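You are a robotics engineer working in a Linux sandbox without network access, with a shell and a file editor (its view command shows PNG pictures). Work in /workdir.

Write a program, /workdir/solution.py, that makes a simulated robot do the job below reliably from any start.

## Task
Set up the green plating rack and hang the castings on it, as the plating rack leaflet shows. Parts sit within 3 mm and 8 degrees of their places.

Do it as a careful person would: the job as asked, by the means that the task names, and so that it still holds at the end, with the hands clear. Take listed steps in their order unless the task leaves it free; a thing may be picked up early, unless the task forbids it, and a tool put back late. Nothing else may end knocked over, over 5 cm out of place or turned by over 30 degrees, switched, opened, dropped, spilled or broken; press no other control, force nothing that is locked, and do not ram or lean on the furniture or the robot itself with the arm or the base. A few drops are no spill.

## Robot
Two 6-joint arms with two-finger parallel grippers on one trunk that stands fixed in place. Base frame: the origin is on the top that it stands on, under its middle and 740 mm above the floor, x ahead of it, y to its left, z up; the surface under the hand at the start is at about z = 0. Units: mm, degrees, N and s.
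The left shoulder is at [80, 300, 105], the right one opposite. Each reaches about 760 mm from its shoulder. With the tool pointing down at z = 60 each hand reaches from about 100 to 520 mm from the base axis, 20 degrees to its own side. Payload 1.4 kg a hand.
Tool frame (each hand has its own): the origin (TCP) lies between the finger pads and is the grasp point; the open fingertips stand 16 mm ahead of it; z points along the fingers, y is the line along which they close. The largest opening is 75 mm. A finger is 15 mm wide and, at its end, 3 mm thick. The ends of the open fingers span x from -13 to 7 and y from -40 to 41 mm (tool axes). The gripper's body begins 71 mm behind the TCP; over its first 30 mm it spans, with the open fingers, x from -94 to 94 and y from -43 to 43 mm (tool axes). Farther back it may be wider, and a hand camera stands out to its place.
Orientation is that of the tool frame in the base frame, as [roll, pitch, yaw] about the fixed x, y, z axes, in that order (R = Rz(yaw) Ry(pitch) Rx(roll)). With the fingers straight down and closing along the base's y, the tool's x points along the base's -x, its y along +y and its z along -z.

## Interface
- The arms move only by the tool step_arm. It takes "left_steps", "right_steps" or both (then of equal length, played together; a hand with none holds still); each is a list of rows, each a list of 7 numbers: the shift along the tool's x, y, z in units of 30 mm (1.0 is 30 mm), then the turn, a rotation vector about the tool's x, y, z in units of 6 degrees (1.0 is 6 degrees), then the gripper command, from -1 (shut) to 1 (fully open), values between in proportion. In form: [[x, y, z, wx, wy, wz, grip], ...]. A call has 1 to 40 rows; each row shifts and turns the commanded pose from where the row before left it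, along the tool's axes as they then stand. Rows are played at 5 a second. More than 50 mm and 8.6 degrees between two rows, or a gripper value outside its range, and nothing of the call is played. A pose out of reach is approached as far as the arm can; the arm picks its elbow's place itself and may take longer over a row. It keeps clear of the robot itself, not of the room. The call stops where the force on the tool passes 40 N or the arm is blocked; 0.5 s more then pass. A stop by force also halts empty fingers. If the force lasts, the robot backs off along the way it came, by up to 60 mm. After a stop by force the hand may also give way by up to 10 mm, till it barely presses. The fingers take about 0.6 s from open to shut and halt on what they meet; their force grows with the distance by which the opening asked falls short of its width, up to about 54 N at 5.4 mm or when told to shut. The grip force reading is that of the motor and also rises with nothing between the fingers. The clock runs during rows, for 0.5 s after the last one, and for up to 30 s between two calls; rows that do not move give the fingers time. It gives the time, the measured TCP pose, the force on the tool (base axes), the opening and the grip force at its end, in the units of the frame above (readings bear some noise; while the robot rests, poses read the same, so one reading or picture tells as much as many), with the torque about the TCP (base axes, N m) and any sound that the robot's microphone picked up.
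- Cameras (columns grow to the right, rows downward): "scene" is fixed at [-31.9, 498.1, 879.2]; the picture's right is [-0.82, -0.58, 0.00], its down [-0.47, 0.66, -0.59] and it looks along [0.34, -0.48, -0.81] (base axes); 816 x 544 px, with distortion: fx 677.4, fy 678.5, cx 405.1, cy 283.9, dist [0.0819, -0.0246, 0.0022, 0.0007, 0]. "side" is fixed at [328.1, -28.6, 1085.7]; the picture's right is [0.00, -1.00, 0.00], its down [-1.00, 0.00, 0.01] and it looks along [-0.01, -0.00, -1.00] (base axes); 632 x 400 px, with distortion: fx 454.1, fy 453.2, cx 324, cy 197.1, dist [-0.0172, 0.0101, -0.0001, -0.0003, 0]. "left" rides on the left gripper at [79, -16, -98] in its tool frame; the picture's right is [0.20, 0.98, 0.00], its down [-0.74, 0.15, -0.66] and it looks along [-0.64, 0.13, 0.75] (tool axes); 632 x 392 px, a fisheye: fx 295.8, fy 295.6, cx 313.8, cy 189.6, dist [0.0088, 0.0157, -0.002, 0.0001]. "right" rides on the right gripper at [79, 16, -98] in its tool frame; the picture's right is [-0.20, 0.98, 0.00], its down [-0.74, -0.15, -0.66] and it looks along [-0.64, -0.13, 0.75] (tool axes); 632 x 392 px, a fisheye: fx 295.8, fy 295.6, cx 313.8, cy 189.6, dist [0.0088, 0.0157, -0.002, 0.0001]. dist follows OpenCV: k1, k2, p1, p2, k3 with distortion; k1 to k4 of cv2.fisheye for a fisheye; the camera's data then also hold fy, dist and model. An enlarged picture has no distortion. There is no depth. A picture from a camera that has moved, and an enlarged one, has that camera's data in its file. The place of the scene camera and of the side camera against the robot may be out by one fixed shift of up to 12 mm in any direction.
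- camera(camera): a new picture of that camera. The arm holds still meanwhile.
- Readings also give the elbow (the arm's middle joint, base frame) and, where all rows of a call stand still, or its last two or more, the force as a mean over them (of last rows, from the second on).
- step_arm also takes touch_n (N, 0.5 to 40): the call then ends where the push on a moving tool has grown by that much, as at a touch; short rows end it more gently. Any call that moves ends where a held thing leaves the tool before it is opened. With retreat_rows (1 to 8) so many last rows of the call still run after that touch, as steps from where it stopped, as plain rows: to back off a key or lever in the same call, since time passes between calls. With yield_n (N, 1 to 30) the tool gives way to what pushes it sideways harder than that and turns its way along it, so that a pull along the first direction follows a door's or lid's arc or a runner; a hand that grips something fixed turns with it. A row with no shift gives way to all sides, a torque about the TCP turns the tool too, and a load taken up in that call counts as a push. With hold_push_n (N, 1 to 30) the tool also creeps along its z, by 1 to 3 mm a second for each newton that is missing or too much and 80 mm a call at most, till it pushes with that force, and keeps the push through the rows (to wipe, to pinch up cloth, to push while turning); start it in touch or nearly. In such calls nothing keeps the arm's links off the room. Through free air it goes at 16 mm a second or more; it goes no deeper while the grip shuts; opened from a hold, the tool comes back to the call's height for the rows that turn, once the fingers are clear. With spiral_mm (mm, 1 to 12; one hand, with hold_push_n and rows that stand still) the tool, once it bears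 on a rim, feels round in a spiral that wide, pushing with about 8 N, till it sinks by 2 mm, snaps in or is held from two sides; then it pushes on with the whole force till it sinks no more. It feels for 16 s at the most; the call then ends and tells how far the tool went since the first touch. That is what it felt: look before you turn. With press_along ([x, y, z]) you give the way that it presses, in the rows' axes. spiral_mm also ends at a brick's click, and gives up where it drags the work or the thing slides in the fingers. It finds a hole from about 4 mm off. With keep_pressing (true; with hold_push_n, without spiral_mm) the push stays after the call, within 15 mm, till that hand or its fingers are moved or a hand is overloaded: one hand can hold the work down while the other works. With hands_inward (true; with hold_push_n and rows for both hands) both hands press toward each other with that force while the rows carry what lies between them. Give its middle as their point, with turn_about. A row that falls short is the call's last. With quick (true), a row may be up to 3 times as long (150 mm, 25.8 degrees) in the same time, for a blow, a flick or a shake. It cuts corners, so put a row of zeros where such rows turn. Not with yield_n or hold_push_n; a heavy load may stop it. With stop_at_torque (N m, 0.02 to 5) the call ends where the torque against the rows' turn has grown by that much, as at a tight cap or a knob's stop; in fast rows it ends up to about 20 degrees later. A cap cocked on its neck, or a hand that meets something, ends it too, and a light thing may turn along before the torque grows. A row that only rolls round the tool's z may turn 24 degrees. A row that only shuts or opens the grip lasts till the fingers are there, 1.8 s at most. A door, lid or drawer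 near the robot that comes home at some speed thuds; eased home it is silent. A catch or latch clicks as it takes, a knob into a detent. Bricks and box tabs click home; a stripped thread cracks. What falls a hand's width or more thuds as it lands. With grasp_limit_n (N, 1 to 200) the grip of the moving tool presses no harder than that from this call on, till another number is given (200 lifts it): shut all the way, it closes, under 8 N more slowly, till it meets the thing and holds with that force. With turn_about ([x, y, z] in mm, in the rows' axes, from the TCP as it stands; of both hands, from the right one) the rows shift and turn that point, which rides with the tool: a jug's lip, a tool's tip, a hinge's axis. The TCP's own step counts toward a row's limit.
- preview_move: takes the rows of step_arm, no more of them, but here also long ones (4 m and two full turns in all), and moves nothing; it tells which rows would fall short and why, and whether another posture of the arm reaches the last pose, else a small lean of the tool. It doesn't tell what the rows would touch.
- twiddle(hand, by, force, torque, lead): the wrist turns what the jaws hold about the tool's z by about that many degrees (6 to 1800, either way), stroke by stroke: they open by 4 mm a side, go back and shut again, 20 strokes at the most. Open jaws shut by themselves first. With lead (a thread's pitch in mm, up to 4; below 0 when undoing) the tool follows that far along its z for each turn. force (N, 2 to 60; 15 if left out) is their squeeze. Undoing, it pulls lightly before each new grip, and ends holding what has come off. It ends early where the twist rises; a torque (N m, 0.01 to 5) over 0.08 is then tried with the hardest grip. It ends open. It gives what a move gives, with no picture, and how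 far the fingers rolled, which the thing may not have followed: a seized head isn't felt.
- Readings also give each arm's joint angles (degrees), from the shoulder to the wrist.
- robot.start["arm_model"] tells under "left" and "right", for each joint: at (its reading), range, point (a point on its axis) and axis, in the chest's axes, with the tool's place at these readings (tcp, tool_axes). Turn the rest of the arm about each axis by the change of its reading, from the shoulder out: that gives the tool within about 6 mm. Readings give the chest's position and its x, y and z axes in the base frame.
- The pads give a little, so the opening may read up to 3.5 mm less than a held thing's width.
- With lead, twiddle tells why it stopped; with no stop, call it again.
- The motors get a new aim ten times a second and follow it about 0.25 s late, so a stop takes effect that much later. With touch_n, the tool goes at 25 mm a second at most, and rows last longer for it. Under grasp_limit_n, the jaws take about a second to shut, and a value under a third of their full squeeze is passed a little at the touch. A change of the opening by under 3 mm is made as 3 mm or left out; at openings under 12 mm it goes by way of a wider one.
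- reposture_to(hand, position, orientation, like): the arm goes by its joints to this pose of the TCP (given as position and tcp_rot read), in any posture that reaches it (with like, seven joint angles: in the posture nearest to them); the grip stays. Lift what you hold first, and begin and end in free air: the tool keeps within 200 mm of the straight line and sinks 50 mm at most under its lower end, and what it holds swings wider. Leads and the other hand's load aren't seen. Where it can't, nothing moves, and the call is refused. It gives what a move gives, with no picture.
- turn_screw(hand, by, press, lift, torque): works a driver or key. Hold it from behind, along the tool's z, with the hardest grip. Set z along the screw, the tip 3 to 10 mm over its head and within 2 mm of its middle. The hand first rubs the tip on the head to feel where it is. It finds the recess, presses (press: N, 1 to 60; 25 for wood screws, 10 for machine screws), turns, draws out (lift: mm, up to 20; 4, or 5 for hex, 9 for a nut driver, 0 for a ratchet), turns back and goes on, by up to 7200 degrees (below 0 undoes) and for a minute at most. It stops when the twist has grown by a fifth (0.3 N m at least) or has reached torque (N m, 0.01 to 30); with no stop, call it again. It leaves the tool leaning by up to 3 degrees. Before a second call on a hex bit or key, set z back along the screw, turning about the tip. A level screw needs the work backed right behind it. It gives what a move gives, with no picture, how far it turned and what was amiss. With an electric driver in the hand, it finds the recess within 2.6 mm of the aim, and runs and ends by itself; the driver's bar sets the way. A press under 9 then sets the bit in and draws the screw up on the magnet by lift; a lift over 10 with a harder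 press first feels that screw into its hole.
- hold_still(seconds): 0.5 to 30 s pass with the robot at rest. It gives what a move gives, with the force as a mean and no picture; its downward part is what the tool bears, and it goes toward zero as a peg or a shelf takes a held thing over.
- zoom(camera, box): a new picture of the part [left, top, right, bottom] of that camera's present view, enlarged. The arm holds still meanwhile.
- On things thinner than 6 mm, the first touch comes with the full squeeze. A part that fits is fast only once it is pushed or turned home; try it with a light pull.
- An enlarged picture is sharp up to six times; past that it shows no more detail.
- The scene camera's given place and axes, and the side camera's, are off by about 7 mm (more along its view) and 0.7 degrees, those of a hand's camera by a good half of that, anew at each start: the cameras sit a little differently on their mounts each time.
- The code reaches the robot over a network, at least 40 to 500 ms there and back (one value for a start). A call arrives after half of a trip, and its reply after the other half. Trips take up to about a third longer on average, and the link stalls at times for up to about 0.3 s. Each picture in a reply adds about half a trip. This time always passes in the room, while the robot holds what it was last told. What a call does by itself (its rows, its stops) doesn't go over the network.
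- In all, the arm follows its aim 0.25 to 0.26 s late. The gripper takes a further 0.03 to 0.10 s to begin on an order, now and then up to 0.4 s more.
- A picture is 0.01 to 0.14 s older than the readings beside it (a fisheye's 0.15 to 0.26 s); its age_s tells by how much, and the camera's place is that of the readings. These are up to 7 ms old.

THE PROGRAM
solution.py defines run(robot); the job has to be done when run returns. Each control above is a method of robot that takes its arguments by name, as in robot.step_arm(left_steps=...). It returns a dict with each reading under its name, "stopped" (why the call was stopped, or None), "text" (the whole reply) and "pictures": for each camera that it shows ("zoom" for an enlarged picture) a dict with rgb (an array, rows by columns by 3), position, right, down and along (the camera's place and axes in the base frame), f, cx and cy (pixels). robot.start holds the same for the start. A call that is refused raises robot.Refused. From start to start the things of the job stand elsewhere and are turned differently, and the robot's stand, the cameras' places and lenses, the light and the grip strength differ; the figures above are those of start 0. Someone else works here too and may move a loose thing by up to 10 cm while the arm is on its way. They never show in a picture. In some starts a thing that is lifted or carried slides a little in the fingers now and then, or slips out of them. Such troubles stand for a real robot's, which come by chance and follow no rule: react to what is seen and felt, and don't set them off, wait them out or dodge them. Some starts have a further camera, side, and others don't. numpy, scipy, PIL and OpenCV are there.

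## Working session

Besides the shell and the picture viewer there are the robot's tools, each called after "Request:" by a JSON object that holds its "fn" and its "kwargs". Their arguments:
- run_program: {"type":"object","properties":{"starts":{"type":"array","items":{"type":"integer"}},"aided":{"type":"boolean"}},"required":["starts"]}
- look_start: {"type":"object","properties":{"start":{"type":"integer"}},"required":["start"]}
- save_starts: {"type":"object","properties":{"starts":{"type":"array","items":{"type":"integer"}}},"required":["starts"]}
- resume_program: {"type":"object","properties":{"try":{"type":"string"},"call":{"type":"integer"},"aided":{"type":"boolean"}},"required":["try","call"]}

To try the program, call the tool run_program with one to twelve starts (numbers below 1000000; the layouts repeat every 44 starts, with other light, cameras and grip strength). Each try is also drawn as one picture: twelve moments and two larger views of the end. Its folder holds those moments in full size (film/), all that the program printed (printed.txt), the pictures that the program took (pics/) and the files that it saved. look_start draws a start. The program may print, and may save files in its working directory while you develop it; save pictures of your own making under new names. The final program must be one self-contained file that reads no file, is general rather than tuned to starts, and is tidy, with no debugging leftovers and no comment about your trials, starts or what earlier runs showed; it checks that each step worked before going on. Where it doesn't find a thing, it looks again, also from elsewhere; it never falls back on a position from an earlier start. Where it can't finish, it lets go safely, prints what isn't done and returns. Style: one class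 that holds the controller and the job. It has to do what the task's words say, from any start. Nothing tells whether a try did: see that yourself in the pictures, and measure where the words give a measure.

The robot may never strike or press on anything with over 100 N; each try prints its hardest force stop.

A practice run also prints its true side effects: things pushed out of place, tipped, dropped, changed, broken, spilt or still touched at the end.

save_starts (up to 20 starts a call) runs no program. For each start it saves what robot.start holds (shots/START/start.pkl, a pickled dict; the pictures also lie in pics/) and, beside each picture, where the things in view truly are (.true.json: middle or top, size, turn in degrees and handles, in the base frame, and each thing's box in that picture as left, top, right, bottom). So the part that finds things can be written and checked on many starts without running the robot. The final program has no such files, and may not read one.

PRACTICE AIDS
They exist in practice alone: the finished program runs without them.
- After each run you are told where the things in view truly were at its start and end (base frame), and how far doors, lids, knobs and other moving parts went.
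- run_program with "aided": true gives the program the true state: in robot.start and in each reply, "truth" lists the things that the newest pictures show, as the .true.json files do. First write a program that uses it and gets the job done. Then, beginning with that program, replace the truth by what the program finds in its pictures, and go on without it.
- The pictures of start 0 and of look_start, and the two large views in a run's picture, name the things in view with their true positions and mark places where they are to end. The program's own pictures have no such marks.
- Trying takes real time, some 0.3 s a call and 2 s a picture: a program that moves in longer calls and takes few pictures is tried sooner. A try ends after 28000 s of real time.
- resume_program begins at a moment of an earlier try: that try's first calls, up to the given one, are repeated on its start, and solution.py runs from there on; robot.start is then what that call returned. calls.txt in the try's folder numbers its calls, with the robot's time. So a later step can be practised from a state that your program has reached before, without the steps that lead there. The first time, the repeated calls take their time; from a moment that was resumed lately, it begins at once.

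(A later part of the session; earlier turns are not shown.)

Request:
{"fn": "run_program", "kwargs": {"starts": [541,549,545,534,530,531], "aided": true}}

```text
start 541: the program ran to its end; ended at 414 s after 203 calls; force stops 0; side effects: none; picture: runs/065_start541/film.png
truly, at the start (base frame, mm): plating rack frame middle [390.0, 40.0, 108.0], turned -90.0 degrees; pronged bar middle [381.0, 210.0, 9.0], turned -4.0 degrees; pronged bar middle [309.0, 270.0, 9.0], turned -1.0 degrees; pronged bar middle [311.0, 342.0, 9.0], turned 9.0 degrees; cast ring middle [379.0, -356.0, 12.0], turned 168.0 degrees; cast ring middle [278.0, 57.0, 12.0], turned -22.0 degrees; cast ring middle [96.0, 10.0, 12.0], turned -81.0 degrees; cast ring middle [303.0, -248.0, 12.0], turned 55.0 degrees; cast medium hoop middle [340.0, -197.0, 20.0], turned -93.0 degrees; cast medium hoop middle [380.0, -199.0, 20.0], turned -93.0 degrees; cast medium hoop middle [420.0, -201.0, 20.0], turned -93.0 degrees; cast medium hoop middle [460.0, -203.0, 20.0], turned -93.0 degrees; cast large hoop middle [342.0, -141.0, 23.0], turned -93.0 degrees; cast large hoop middle [382.0, -143.0, 23.0], turned -93.0 degrees; cast large hoop middle [422.0, -145.0, 23.0], turned -93.0 degrees; cast large hoop middle [462.0, -147.0, 23.0], turned -93.0 degrees
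truly, at the end (base frame, mm): plating rack frame middle [390.0, 40.0, 108.0], turned -90.0 degrees; pronged bar middle [319.0, 41.0, 71.0], turned -90.0 degrees; pronged bar middle [409.0, 41.0, 171.0], turned -90.0 degrees; pronged bar middle [364.0, 41.0, 121.0], turned -90.0 degrees; cast ring middle [379.0, -356.0, 12.0], turned 168.0 degrees; cast ring middle [278.0, 57.0, 12.0], turned -22.0 degrees; cast ring middle [96.0, 10.0, 12.0], turned -81.0 degrees; cast ring middle [303.0, -248.0, 12.0], turned 55.0 degrees; cast medium hoop middle [340.0, -197.0, 20.0], turned -93.0 degrees; cast medium hoop middle [380.0, -199.0, 20.0], turned -93.0 degrees; cast medium hoop middle [420.0, -201.0, 20.0], turned -93.0 degrees; cast medium hoop middle [460.0, -203.0, 20.0], turned -93.0 degrees; cast large hoop middle [342.0, -141.0, 23.0], turned -93.0 degrees; cast large hoop middle [382.0, -143.0, 23.0], turned -93.0 degrees; cast large hoop middle [422.0, -145.0, 23.0], turned -93.0 degrees; cast large hoop middle [462.0, -147.0, 23.0], turned -93.0 degrees
b1.0/1 b0.3/0 b1.0/2 r- r- r- r- m- m- m- m- l- l- l- l- h- h-

start 549: the program ran to its end; ended at 441 s after 276 calls; force stops 0; side effects: none; picture: runs/065_start549/film.png
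truly, at the start (base frame, mm): plating rack frame middle [390.0, 40.0, 108.0], turned -90.0 degrees; pronged bar middle [420.0, 209.0, 9.0], turned -5.0 degrees; pronged bar middle [307.0, 268.0, 9.0], turned -1.0 degrees; pronged bar middle [267.0, 318.0, 9.0], turned -1.0 degrees; cast ring middle [157.0, -177.0, 12.0], turned 105.0 degrees; cast ring middle [452.0, -118.0, 12.0], turned 30.0 degrees; cast ring middle [128.0, -51.0, 12.0], turned -68.0 degrees; cast ring middle [446.0, -346.0, 12.0], turned 41.0 degrees; cast medium hoop middle [308.0, -224.0, 20.0], turned -95.0 degrees; cast medium hoop middle [348.0, -227.0, 20.0], turned -95.0 degrees; cast medium hoop middle [388.0, -230.0, 20.0], turned -95.0 degrees; cast medium hoop middle [427.0, -234.0, 20.0], turned -95.0 degrees; cast large hoop middle [312.0, -168.0, 23.0], turned -95.0 degrees; cast large hoop middle [352.0, -171.0, 23.0], turned -95.0 degrees; cast large hoop middle [392.0, -175.0, 23.0], turned -95.0 degrees; cast large hoop middle [432.0, -178.0, 23.0], turned -95.0 degrees
truly, at the end (base frame, mm): plating rack frame middle [390.0, 40.0, 108.0], turned -90.0 degrees; pronged bar middle [319.0, 41.0, 71.0], turned -90.0 degrees; pronged bar middle [364.0, 41.0, 121.0], turned -90.0 degrees; pronged bar middle [409.0, 41.0, 171.0], turned -90.0 degrees; cast ring middle [157.0, -177.0, 12.0], turned 105.0 degrees; cast ring middle [452.0, -118.0, 12.0], turned 30.0 degrees; cast ring middle [128.0, -51.0, 12.0], turned -68.0 degrees; cast ring middle [446.0, -346.0, 12.0], turned 41.0 degrees; cast medium hoop middle [308.0, -224.0, 20.0], turned -95.0 degrees; cast medium hoop middle [348.0, -227.0, 20.0], turned -95.0 degrees; cast medium hoop middle [388.0, -230.0, 20.0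], turned -95.0 degrees; cast medium hoop middle [427.0, -234.0, 20.0], turned -95.0 degrees; cast large hoop middle [312.0, -168.0, 23.0], turned -95.0 degrees; cast large hoop middle [352.0, -171.0, 23.0], turned -95.0 degrees; cast large hoop middle [392.0, -175.0, 23.0], turned -95.0 degrees; cast large hoop middle [432.0, -178.0, 23.0], turned -95.0 degrees
b0.9/1 b0.3/1 b2.0/2 r- r- r- r- m- m- m- m- l- l- l- l- h- h-

start 545: the program ran to its end; ended at 292 s after 157 calls; force stops 0; side effects: rack bar is still touched; picture: runs/065_start545/film.png
truly, at the start (base frame, mm): plating rack frame middle [379.0, 45.0, 108.0], turned -82.0 degrees; pronged bar middle [355.0, 222.0, 9.0], turned -1.0 degrees; pronged bar middle [344.0, 280.0, 9.0], turned 7.0 degrees; pronged bar middle [383.0, 359.0, 9.0], turned 10.0 degrees; cast ring middle [435.0, -319.0, 12.0], turned -16.0 degrees; cast ring middle [113.0, -61.0, 12.0], turned 75.0 degrees; cast ring middle [116.0, 53.0, 12.0], turned -159.0 degrees; cast ring middle [148.0, -186.0, 12.0], turned -123.0 degrees; cast medium hoop middle [315.0, -189.0, 20.0], turned -91.0 degrees; cast medium hoop middle [355.0, -189.0, 20.0], turned -91.0 degrees; cast medium hoop middle [395.0, -190.0, 20.0], turned -91.0 degrees; cast medium hoop middle [435.0, -190.0, 20.0], turned -91.0 degrees; cast large hoop middle [316.0, -133.0, 23.0], turned -91.0 degrees; cast large hoop middle [356.0, -133.0, 23.0], turned -91.0 degrees; cast large hoop middle [396.0, -134.0, 23.0], turned -91.0 degrees; cast large hoop middle [436.0, -134.0, 23.0], turned -91.0 degrees
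truly, at the end (base frame, mm): plating rack frame middle [379.0, 45.0, 108.0], turned -82.0 degrees; pronged bar middle [353.0, 42.0, 121.0], turned -82.0 degrees; pronged bar middle [308.0, 36.0, 71.0], turned -82.0 degrees; pronged bar middle [382.0, 358.0, 51.0], turned 10.0 degrees; cast ring middle [435.0, -319.0, 12.0], turned -16.0 degrees; cast ring middle [113.0, -61.0, 12.0], turned 75.0 degrees; cast ring middle [116.0, 53.0, 12.0], turned -159.0 degrees; cast ring middle [148.0, -186.0, 12.0], turned -123.0 degrees; cast medium hoop middle [315.0, -189.0, 20.0], turned -91.0 degrees; cast medium hoop middle [355.0, -189.0, 20.0], turned -91.0 degrees; cast medium hoop middle [395.0, -190.0, 20.0], turned -91.0 degrees; cast medium hoop middle [435.0, -190.0, 20.0], turned -91.0 degrees; cast large hoop middle [316.0, -133.0, 23.0], turned -91.0 degrees; cast large hoop middle [356.0, -133.0, 23.0], turned -91.0 degrees; cast large hoop middle [396.0, -134.0, 23.0], turned -91.0 degrees; cast large hoop middle [436.0, -134.0, 23.0], turned -91.0 degrees
(f'no room to set the {thing.kind} down')
<run_path>.Setback: no room to set the bar down

b1.0/1 b0.6/1 b- r- r- r- r- m- m- m- m- l- l- l- l- h- h-

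start 534: the program ran to its end; ended at 536 s after 259 calls; force stops 0; side effects: none; picture: runs/065_start534/film.png
truly, at the start (base frame, mm): plating rack frame middle [390.0, 90.0, 108.0], turned -90.0 degrees; pronged bar middle [379.0, 252.0, 9.0], turned 0.0 degrees; pronged bar middle [363.0, 362.0, 9.0], turned 0.0 degrees; pronged bar middle [320.0, 304.0, 9.0], turned 2.0 degrees; cast ring middle [453.0, -151.0, 12.0], turned 83.0 degrees; cast ring middle [171.0, 29.0, 12.0], turned -8.0 degrees; cast ring middle [446.0, -272.0, 12.0], turned -62.0 degrees; cast ring middle [406.0, -313.0, 12.0], turned -71.0 degrees; cast medium hoop middle [290.0, -147.0, 20.0], turned -90.0 degrees; cast medium hoop middle [330.0, -147.0, 20.0], turned -90.0 degrees; cast medium hoop middle [370.0, -147.0, 20.0], turned -90.0 degrees; cast medium hoop middle [410.0, -147.0, 20.0], turned -90.0 degrees; cast large hoop middle [290.0, -91.0, 23.0], turned -90.0 degrees; cast large hoop middle [330.0, -91.0, 23.0], turned -90.0 degrees; cast large hoop middle [370.0, -91.0, 23.0], turned -90.0 degrees; cast large hoop middle [410.0, -91.0, 23.0], turned -90.0 degrees
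truly, at the end (base frame, mm): plating rack frame middle [390.0, 90.0, 108.0], turned -90.0 degrees; pronged bar middle [364.0, 91.0, 121.0], turned -90.0 degrees; pronged bar middle [319.0, 91.0, 71.0], turned -90.0 degrees; pronged bar middle [409.0, 91.0, 171.0], turned -90.0 degrees; cast ring middle [453.0, -151.0, 12.0], turned 83.0 degrees; cast ring middle [171.0, 29.0, 12.0], turned -8.0 degrees; cast ring middle [446.0, -272.0, 12.0], turned -62.0 degrees; cast ring middle [406.0, -313.0, 12.0], turned -71.0 degrees; cast medium hoop middle [290.0, -147.0, 20.0], turned -90.0 degrees; cast medium hoop middle [330.0, -147.0, 20.0], turned -90.0 degrees; cast medium hoop middle [370.0, -147.0, 20.0], turned -90.0 degrees; cast medium hoop middle [410.0, -147.0, 20.0], turned -90.0 degrees; cast large hoop middle [290.0, -91.0, 23.0], turned -90.0 degrees; cast large hoop middle [330.0, -91.0, 23.0], turned -90.0 degrees; cast large hoop middle [370.0, -91.0, 23.0], turned -90.0 degrees; cast large hoop middle [410.0, -91.0, 23.0], turned -90.0 degrees
b0.3/1 b0.2/1 b1.2/1 r- r- r- r- m- m- m- m- l- l- l- l- h- h-

start 530: the program ran to its end; ended at 264 s after 146 calls; force stops 0; side effects: rack bar is still touched; picture: runs/065_start530/film.png
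truly, at the start (base frame, mm): plating rack frame middle [364.0, 27.0, 108.0], turned -90.0 degrees; pronged bar middle [302.0, 200.0, 9.0], turned -2.0 degrees; pronged bar middle [324.0, 263.0, 9.0], turned -1.0 degrees; pronged bar middle [392.0, 356.0, 9.0], turned -14.0 degrees; cast ring middle [244.0, -49.0, 12.0], turned -162.0 degrees; cast ring middle [182.0, -226.0, 12.0], turned 60.0 degrees; cast ring middle [369.0, -308.0, 12.0], turned 91.0 degrees; cast ring middle [399.0, -319.0, 12.0], turned -92.0 degrees; cast medium hoop middle [275.0, -197.0, 20.0], turned -92.0 degrees; cast medium hoop middle [315.0, -198.0, 20.0], turned -92.0 degrees; cast medium hoop middle [355.0, -199.0, 20.0], turned -92.0 degrees; cast medium hoop middle [395.0, -200.0, 20.0], turned -92.0 degrees; cast large hoop middle [277.0, -141.0, 23.0], turned -92.0 degrees; cast large hoop middle [317.0, -142.0, 23.0], turned -92.0 degrees; cast large hoop middle [356.0, -143.0, 23.0], turned -92.0 degrees; cast large hoop middle [396.0, -144.0, 23.0], turned -92.0 degrees
truly, at the end (base frame, mm): plating rack frame middle [364.0, 27.0, 108.0], turned -90.0 degrees; pronged bar middle [293.0, 27.0, 71.0], turned -90.0 degrees; pronged bar middle [338.0, 28.0, 121.0], turned -90.0 degrees; pronged bar middle [393.0, 357.0, 53.0], turned -14.0 degrees; cast ring middle [244.0, -49.0, 12.0], turned -162.0 degrees; cast ring middle [182.0, -226.0, 12.0], turned 60.0 degrees; cast ring middle [369.0, -308.0, 12.0], turned 91.0 degrees; cast ring middle [399.0, -319.0, 12.0], turned -92.0 degrees; cast medium hoop middle [275.0, -197.0, 20.0], turned -92.0 degrees; cast medium hoop middle [315.0, -198.0, 20.0], turned -92.0 degrees; cast medium hoop middle [355.0, -199.0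, 20.0], turned -92.0 degrees; cast medium hoop middle [395.0, -200.0, 20.0], turned -92.0 degrees; cast large hoop middle [277.0, -141.0, 23.0], turned -92.0 degrees; cast large hoop middle [317.0, -142.0, 23.0], turned -92.0 degrees; cast large hoop middle [356.0, -143.0, 23.0], turned -92.0 degrees; cast large hoop middle [396.0, -144.0, 23.0], turned -92.0 degrees
(f'no room to set the {thing.kind} down')
<run_path>.Setback: no room to set the bar down

b0.6/1 b0.3/1 b- r- r- r- r- m- m- m- m- l- l- l- l- h- h-

start 531: the program ran to its end; ended at 395 s after 259 calls; force stops 0; side effects: none; picture: runs/065_start531/film.png
truly, at the start (base frame, mm): plating rack frame middle [330.0, 107.0, 108.0], turned -91.0 degrees; pronged bar middle [233.0, 267.0, 9.0], turned 1.0 degrees; pronged bar middle [328.0, 318.0, 9.0], turned 0.0 degrees; pronged bar middle [363.0, 376.0, 9.0], turned 7.0 degrees; cast ring middle [347.0, -239.0, 12.0], turned -121.0 degrees; cast ring middle [418.0, -107.0, 12.0], turned -85.0 degrees; cast ring middle [106.0, -70.0, 12.0], turned -178.0 degrees; cast ring middle [108.0, 48.0, 12.0], turned -13.0 degrees; cast medium hoop middle [246.0, -121.0, 20.0], turned -93.0 degrees; cast medium hoop middle [286.0, -123.0, 20.0], turned -93.0 degrees; cast medium hoop middle [326.0, -125.0, 20.0], turned -93.0 degrees; cast medium hoop middle [366.0, -127.0, 20.0], turned -93.0 degrees; cast large hoop middle [249.0, -65.0, 23.0], turned -93.0 degrees; cast large hoop middle [289.0, -67.0, 23.0], turned -93.0 degrees; cast large hoop middle [329.0, -69.0, 23.0], turned -93.0 degrees; cast large hoop middle [369.0, -71.0, 23.0], turned -93.0 degrees
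truly, at the end (base frame, mm): plating rack frame middle [330.0, 107.0, 108.0], turned -91.0 degrees; pronged bar middle [349.0, 107.0, 171.0], turned -91.0 degrees; pronged bar middle [304.0, 108.0, 121.0], turned -91.0 degrees; pronged bar middle [259.0, 108.0, 71.0], turned -91.0 degrees; cast ring middle [347.0, -239.0, 12.0], turned -121.0 degrees; cast ring middle [418.0, -107.0, 12.0], turned -85.0 degrees; cast ring middle [106.0, -70.0, 12.0], turned -178.0 degrees; cast ring middle [108.0, 48.0, 12.0], turned -13.0 degrees; cast medium hoop middle [246.0, -121.0, 20.0], turned -93.0 degrees; cast medium hoop middle [286.0, -123.0, 20.0], turned -93.0 degrees; cast medium hoop middle [326.0, -125.0, 20.0], turned -93.0 degrees; cast medium hoop middle [366.0, -127.0, 20.0], turned -93.0 degrees; cast large hoop middle [249.0, -65.0, 23.0], turned -93.0 degrees; cast large hoop middle [289.0, -67.0, 23.0], turned -93.0 degrees; cast large hoop middle [329.0, -69.0, 23.0], turned -93.0 degrees; cast large hoop middle [369.0, -71.0, 23.0], turned -93.0 degrees
b0.5/2 b0.4/0 b1.2/1 r- r- r- r- m- m- m- m- l- l- l- l- h- h-
```

```bash
cd /workdir; for s in 541 549 534 531; do echo "== $s"; ./lg.sh 65.$s | awk '/recover/{f=1} f' | grep -E -- "\] -> (left|right)|PRINT|seen|BLOCK" | cut -c1-100 | head -14; done
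```

```text
== 541
[172] -> left [309 224 3.] grasp [-14 55 0 69 69 69.] via False 13.8
[188] seen True [-.9 -4.2 28.7] TRUE [-1.1 -5 28.9 0 5.]
[194] seen True [-.2 1 1.6] TRUE [-.1 1 1.9 0 2.]
== 549
[223] -> left [266 270 3.] grasp [-14 3 0 69 69 69.] via False 16.7
[239] seen True [-1.9 -4.3 28.6] TRUE [-2.1 -5 28.9 -1 6.]
[243] BLOCKED [.1 -.2 8.4 -2.4 -1.1 .2] TRUE [-.1 0 9.9 0 3.] F [-.6, 1.2, 1.8]
[250] seen True [-.6 -5.4 29.5] TRUE [-.1 -4 28.9 0 5.]
[254] BLOCKED [.1 -.8 8.3 -1.9 -1.1 -.1] TRUE [-.1 1 9.9 0 2.] F [-1.6, -.4, 3.0]
[261] seen True [-2.1 -5.3 29.5] TRUE [-2.1 -3 28.9 -1 4.]
[267] seen True [0 1.6 6.] TRUE [-.1 1 5.9 0 .]
== 534
[163] -> left [329 249 3.] grasp [-14 -99 0 74 62 62.] via (array([350., 320., 3.]), 90) 20.9
[180] -> left [350 321 3.] grasp [-14 55 0 69 69 69.] via False 14.1
[196] seen True [-1.5 -4.6 29.1] TRUE [-2.1 -5 29.9 1 4.]
[200] BLOCKED [.4 0 9.4 -2 -1.6 .1] TRUE [-.1 1 8.9 0 2.] F [-2.9, -.3, 2.8]
[207] seen True [-.6 -5.3 28.9] TRUE [-1.1 -6 28.9 0 3.]
[211] BLOCKED [.5 .2 4.6 -.3 -.6 -.] TRUE [-.1 -5 19.9 0 3.] F [2.9, -2.1, .9]
[218] seen True [-1.3 -4.7 28.9] TRUE [-2.1 -5 28.9 0 3.]
[225] seen True [.3 1.8 4.2] TRUE [-.1 1 3.9 0 1.]
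[244] seen True [.3 -5.7 29.3] TRUE [.9 -6 28.9 0 3.]
[250] seen True [-.5 1.1 .8] TRUE [-.1 1 .9 0 .]
== 531
[211] -> left [233 278 3.] grasp [-13 -56 0 63 78 78.] via (array([260., 360., 3.]), 60) 30.0
[228] -> left [258 360 3.] grasp [-14 55 0 69 69 69.] via False 15.0
[245] seen True [.4 -5.5 28.9] TRUE [1 -5.7 28.9 3 5.]
[251] seen True [-.5 .9 2.1] TRUE [-.1 .3 1.9 0 1.]
```

```bash
cd /workdir && ls shots/27 shots/27/pics; python3 - <<'EOF'
import json,cv2,numpy as np
a=cv2.imread('shots/27/pics/000_scene.png');b=cv2.imread('shots/27/pics/000_side.png')
b=cv2.resize(b,None,fx=a.shape[0]/b.shape[0],fy=a.shape[0]/b.shape[0]);cv2.imwrite('m.png',np.hstack([a,b]))
for t in json.load(open('shots/27/pics/000_side.true.json')): print({k:v for k,v in t.items() if k in('name','middle','turn','middle_mm','turn_deg')} or t)
EOF
```

```text
shots/27:
pics
start.pkl

shots/27/pics:
000_left.json
000_left.png
000_left.true.json
000_right.json
000_right.png
000_right.true.json
000_scene.json
000_scene.png
000_scene.true.json
000_side.json
000_side.png
000_side.true.json
  File "<stdin>", line 4, in <module>
AttributeError: 'str' object has no attribute 'items'
```

View /workdir/m.png

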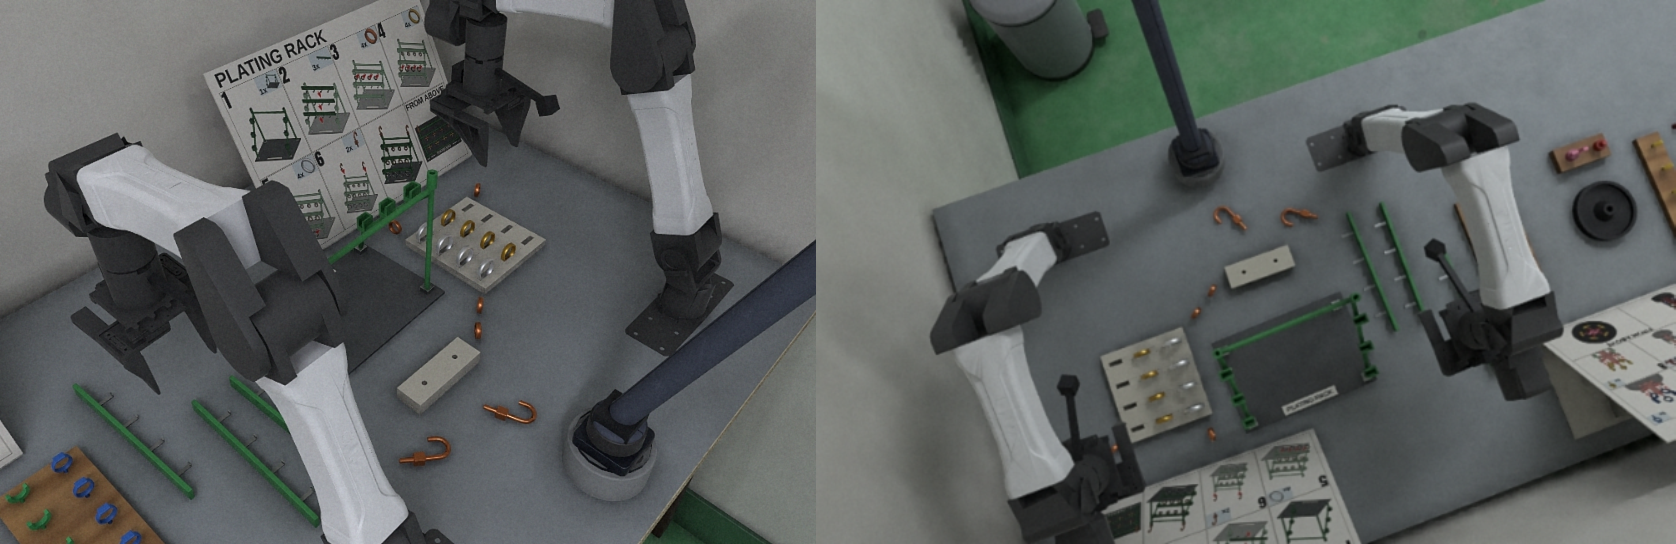

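```bash
cd /workdir && python3 wrap.py; ./mk.sh final; python3 chk.py; cp solution.py old/final_066.py
```

```text
2436 solution.py
undefined set() unused set()
{'setback'} unused {'_'}
```

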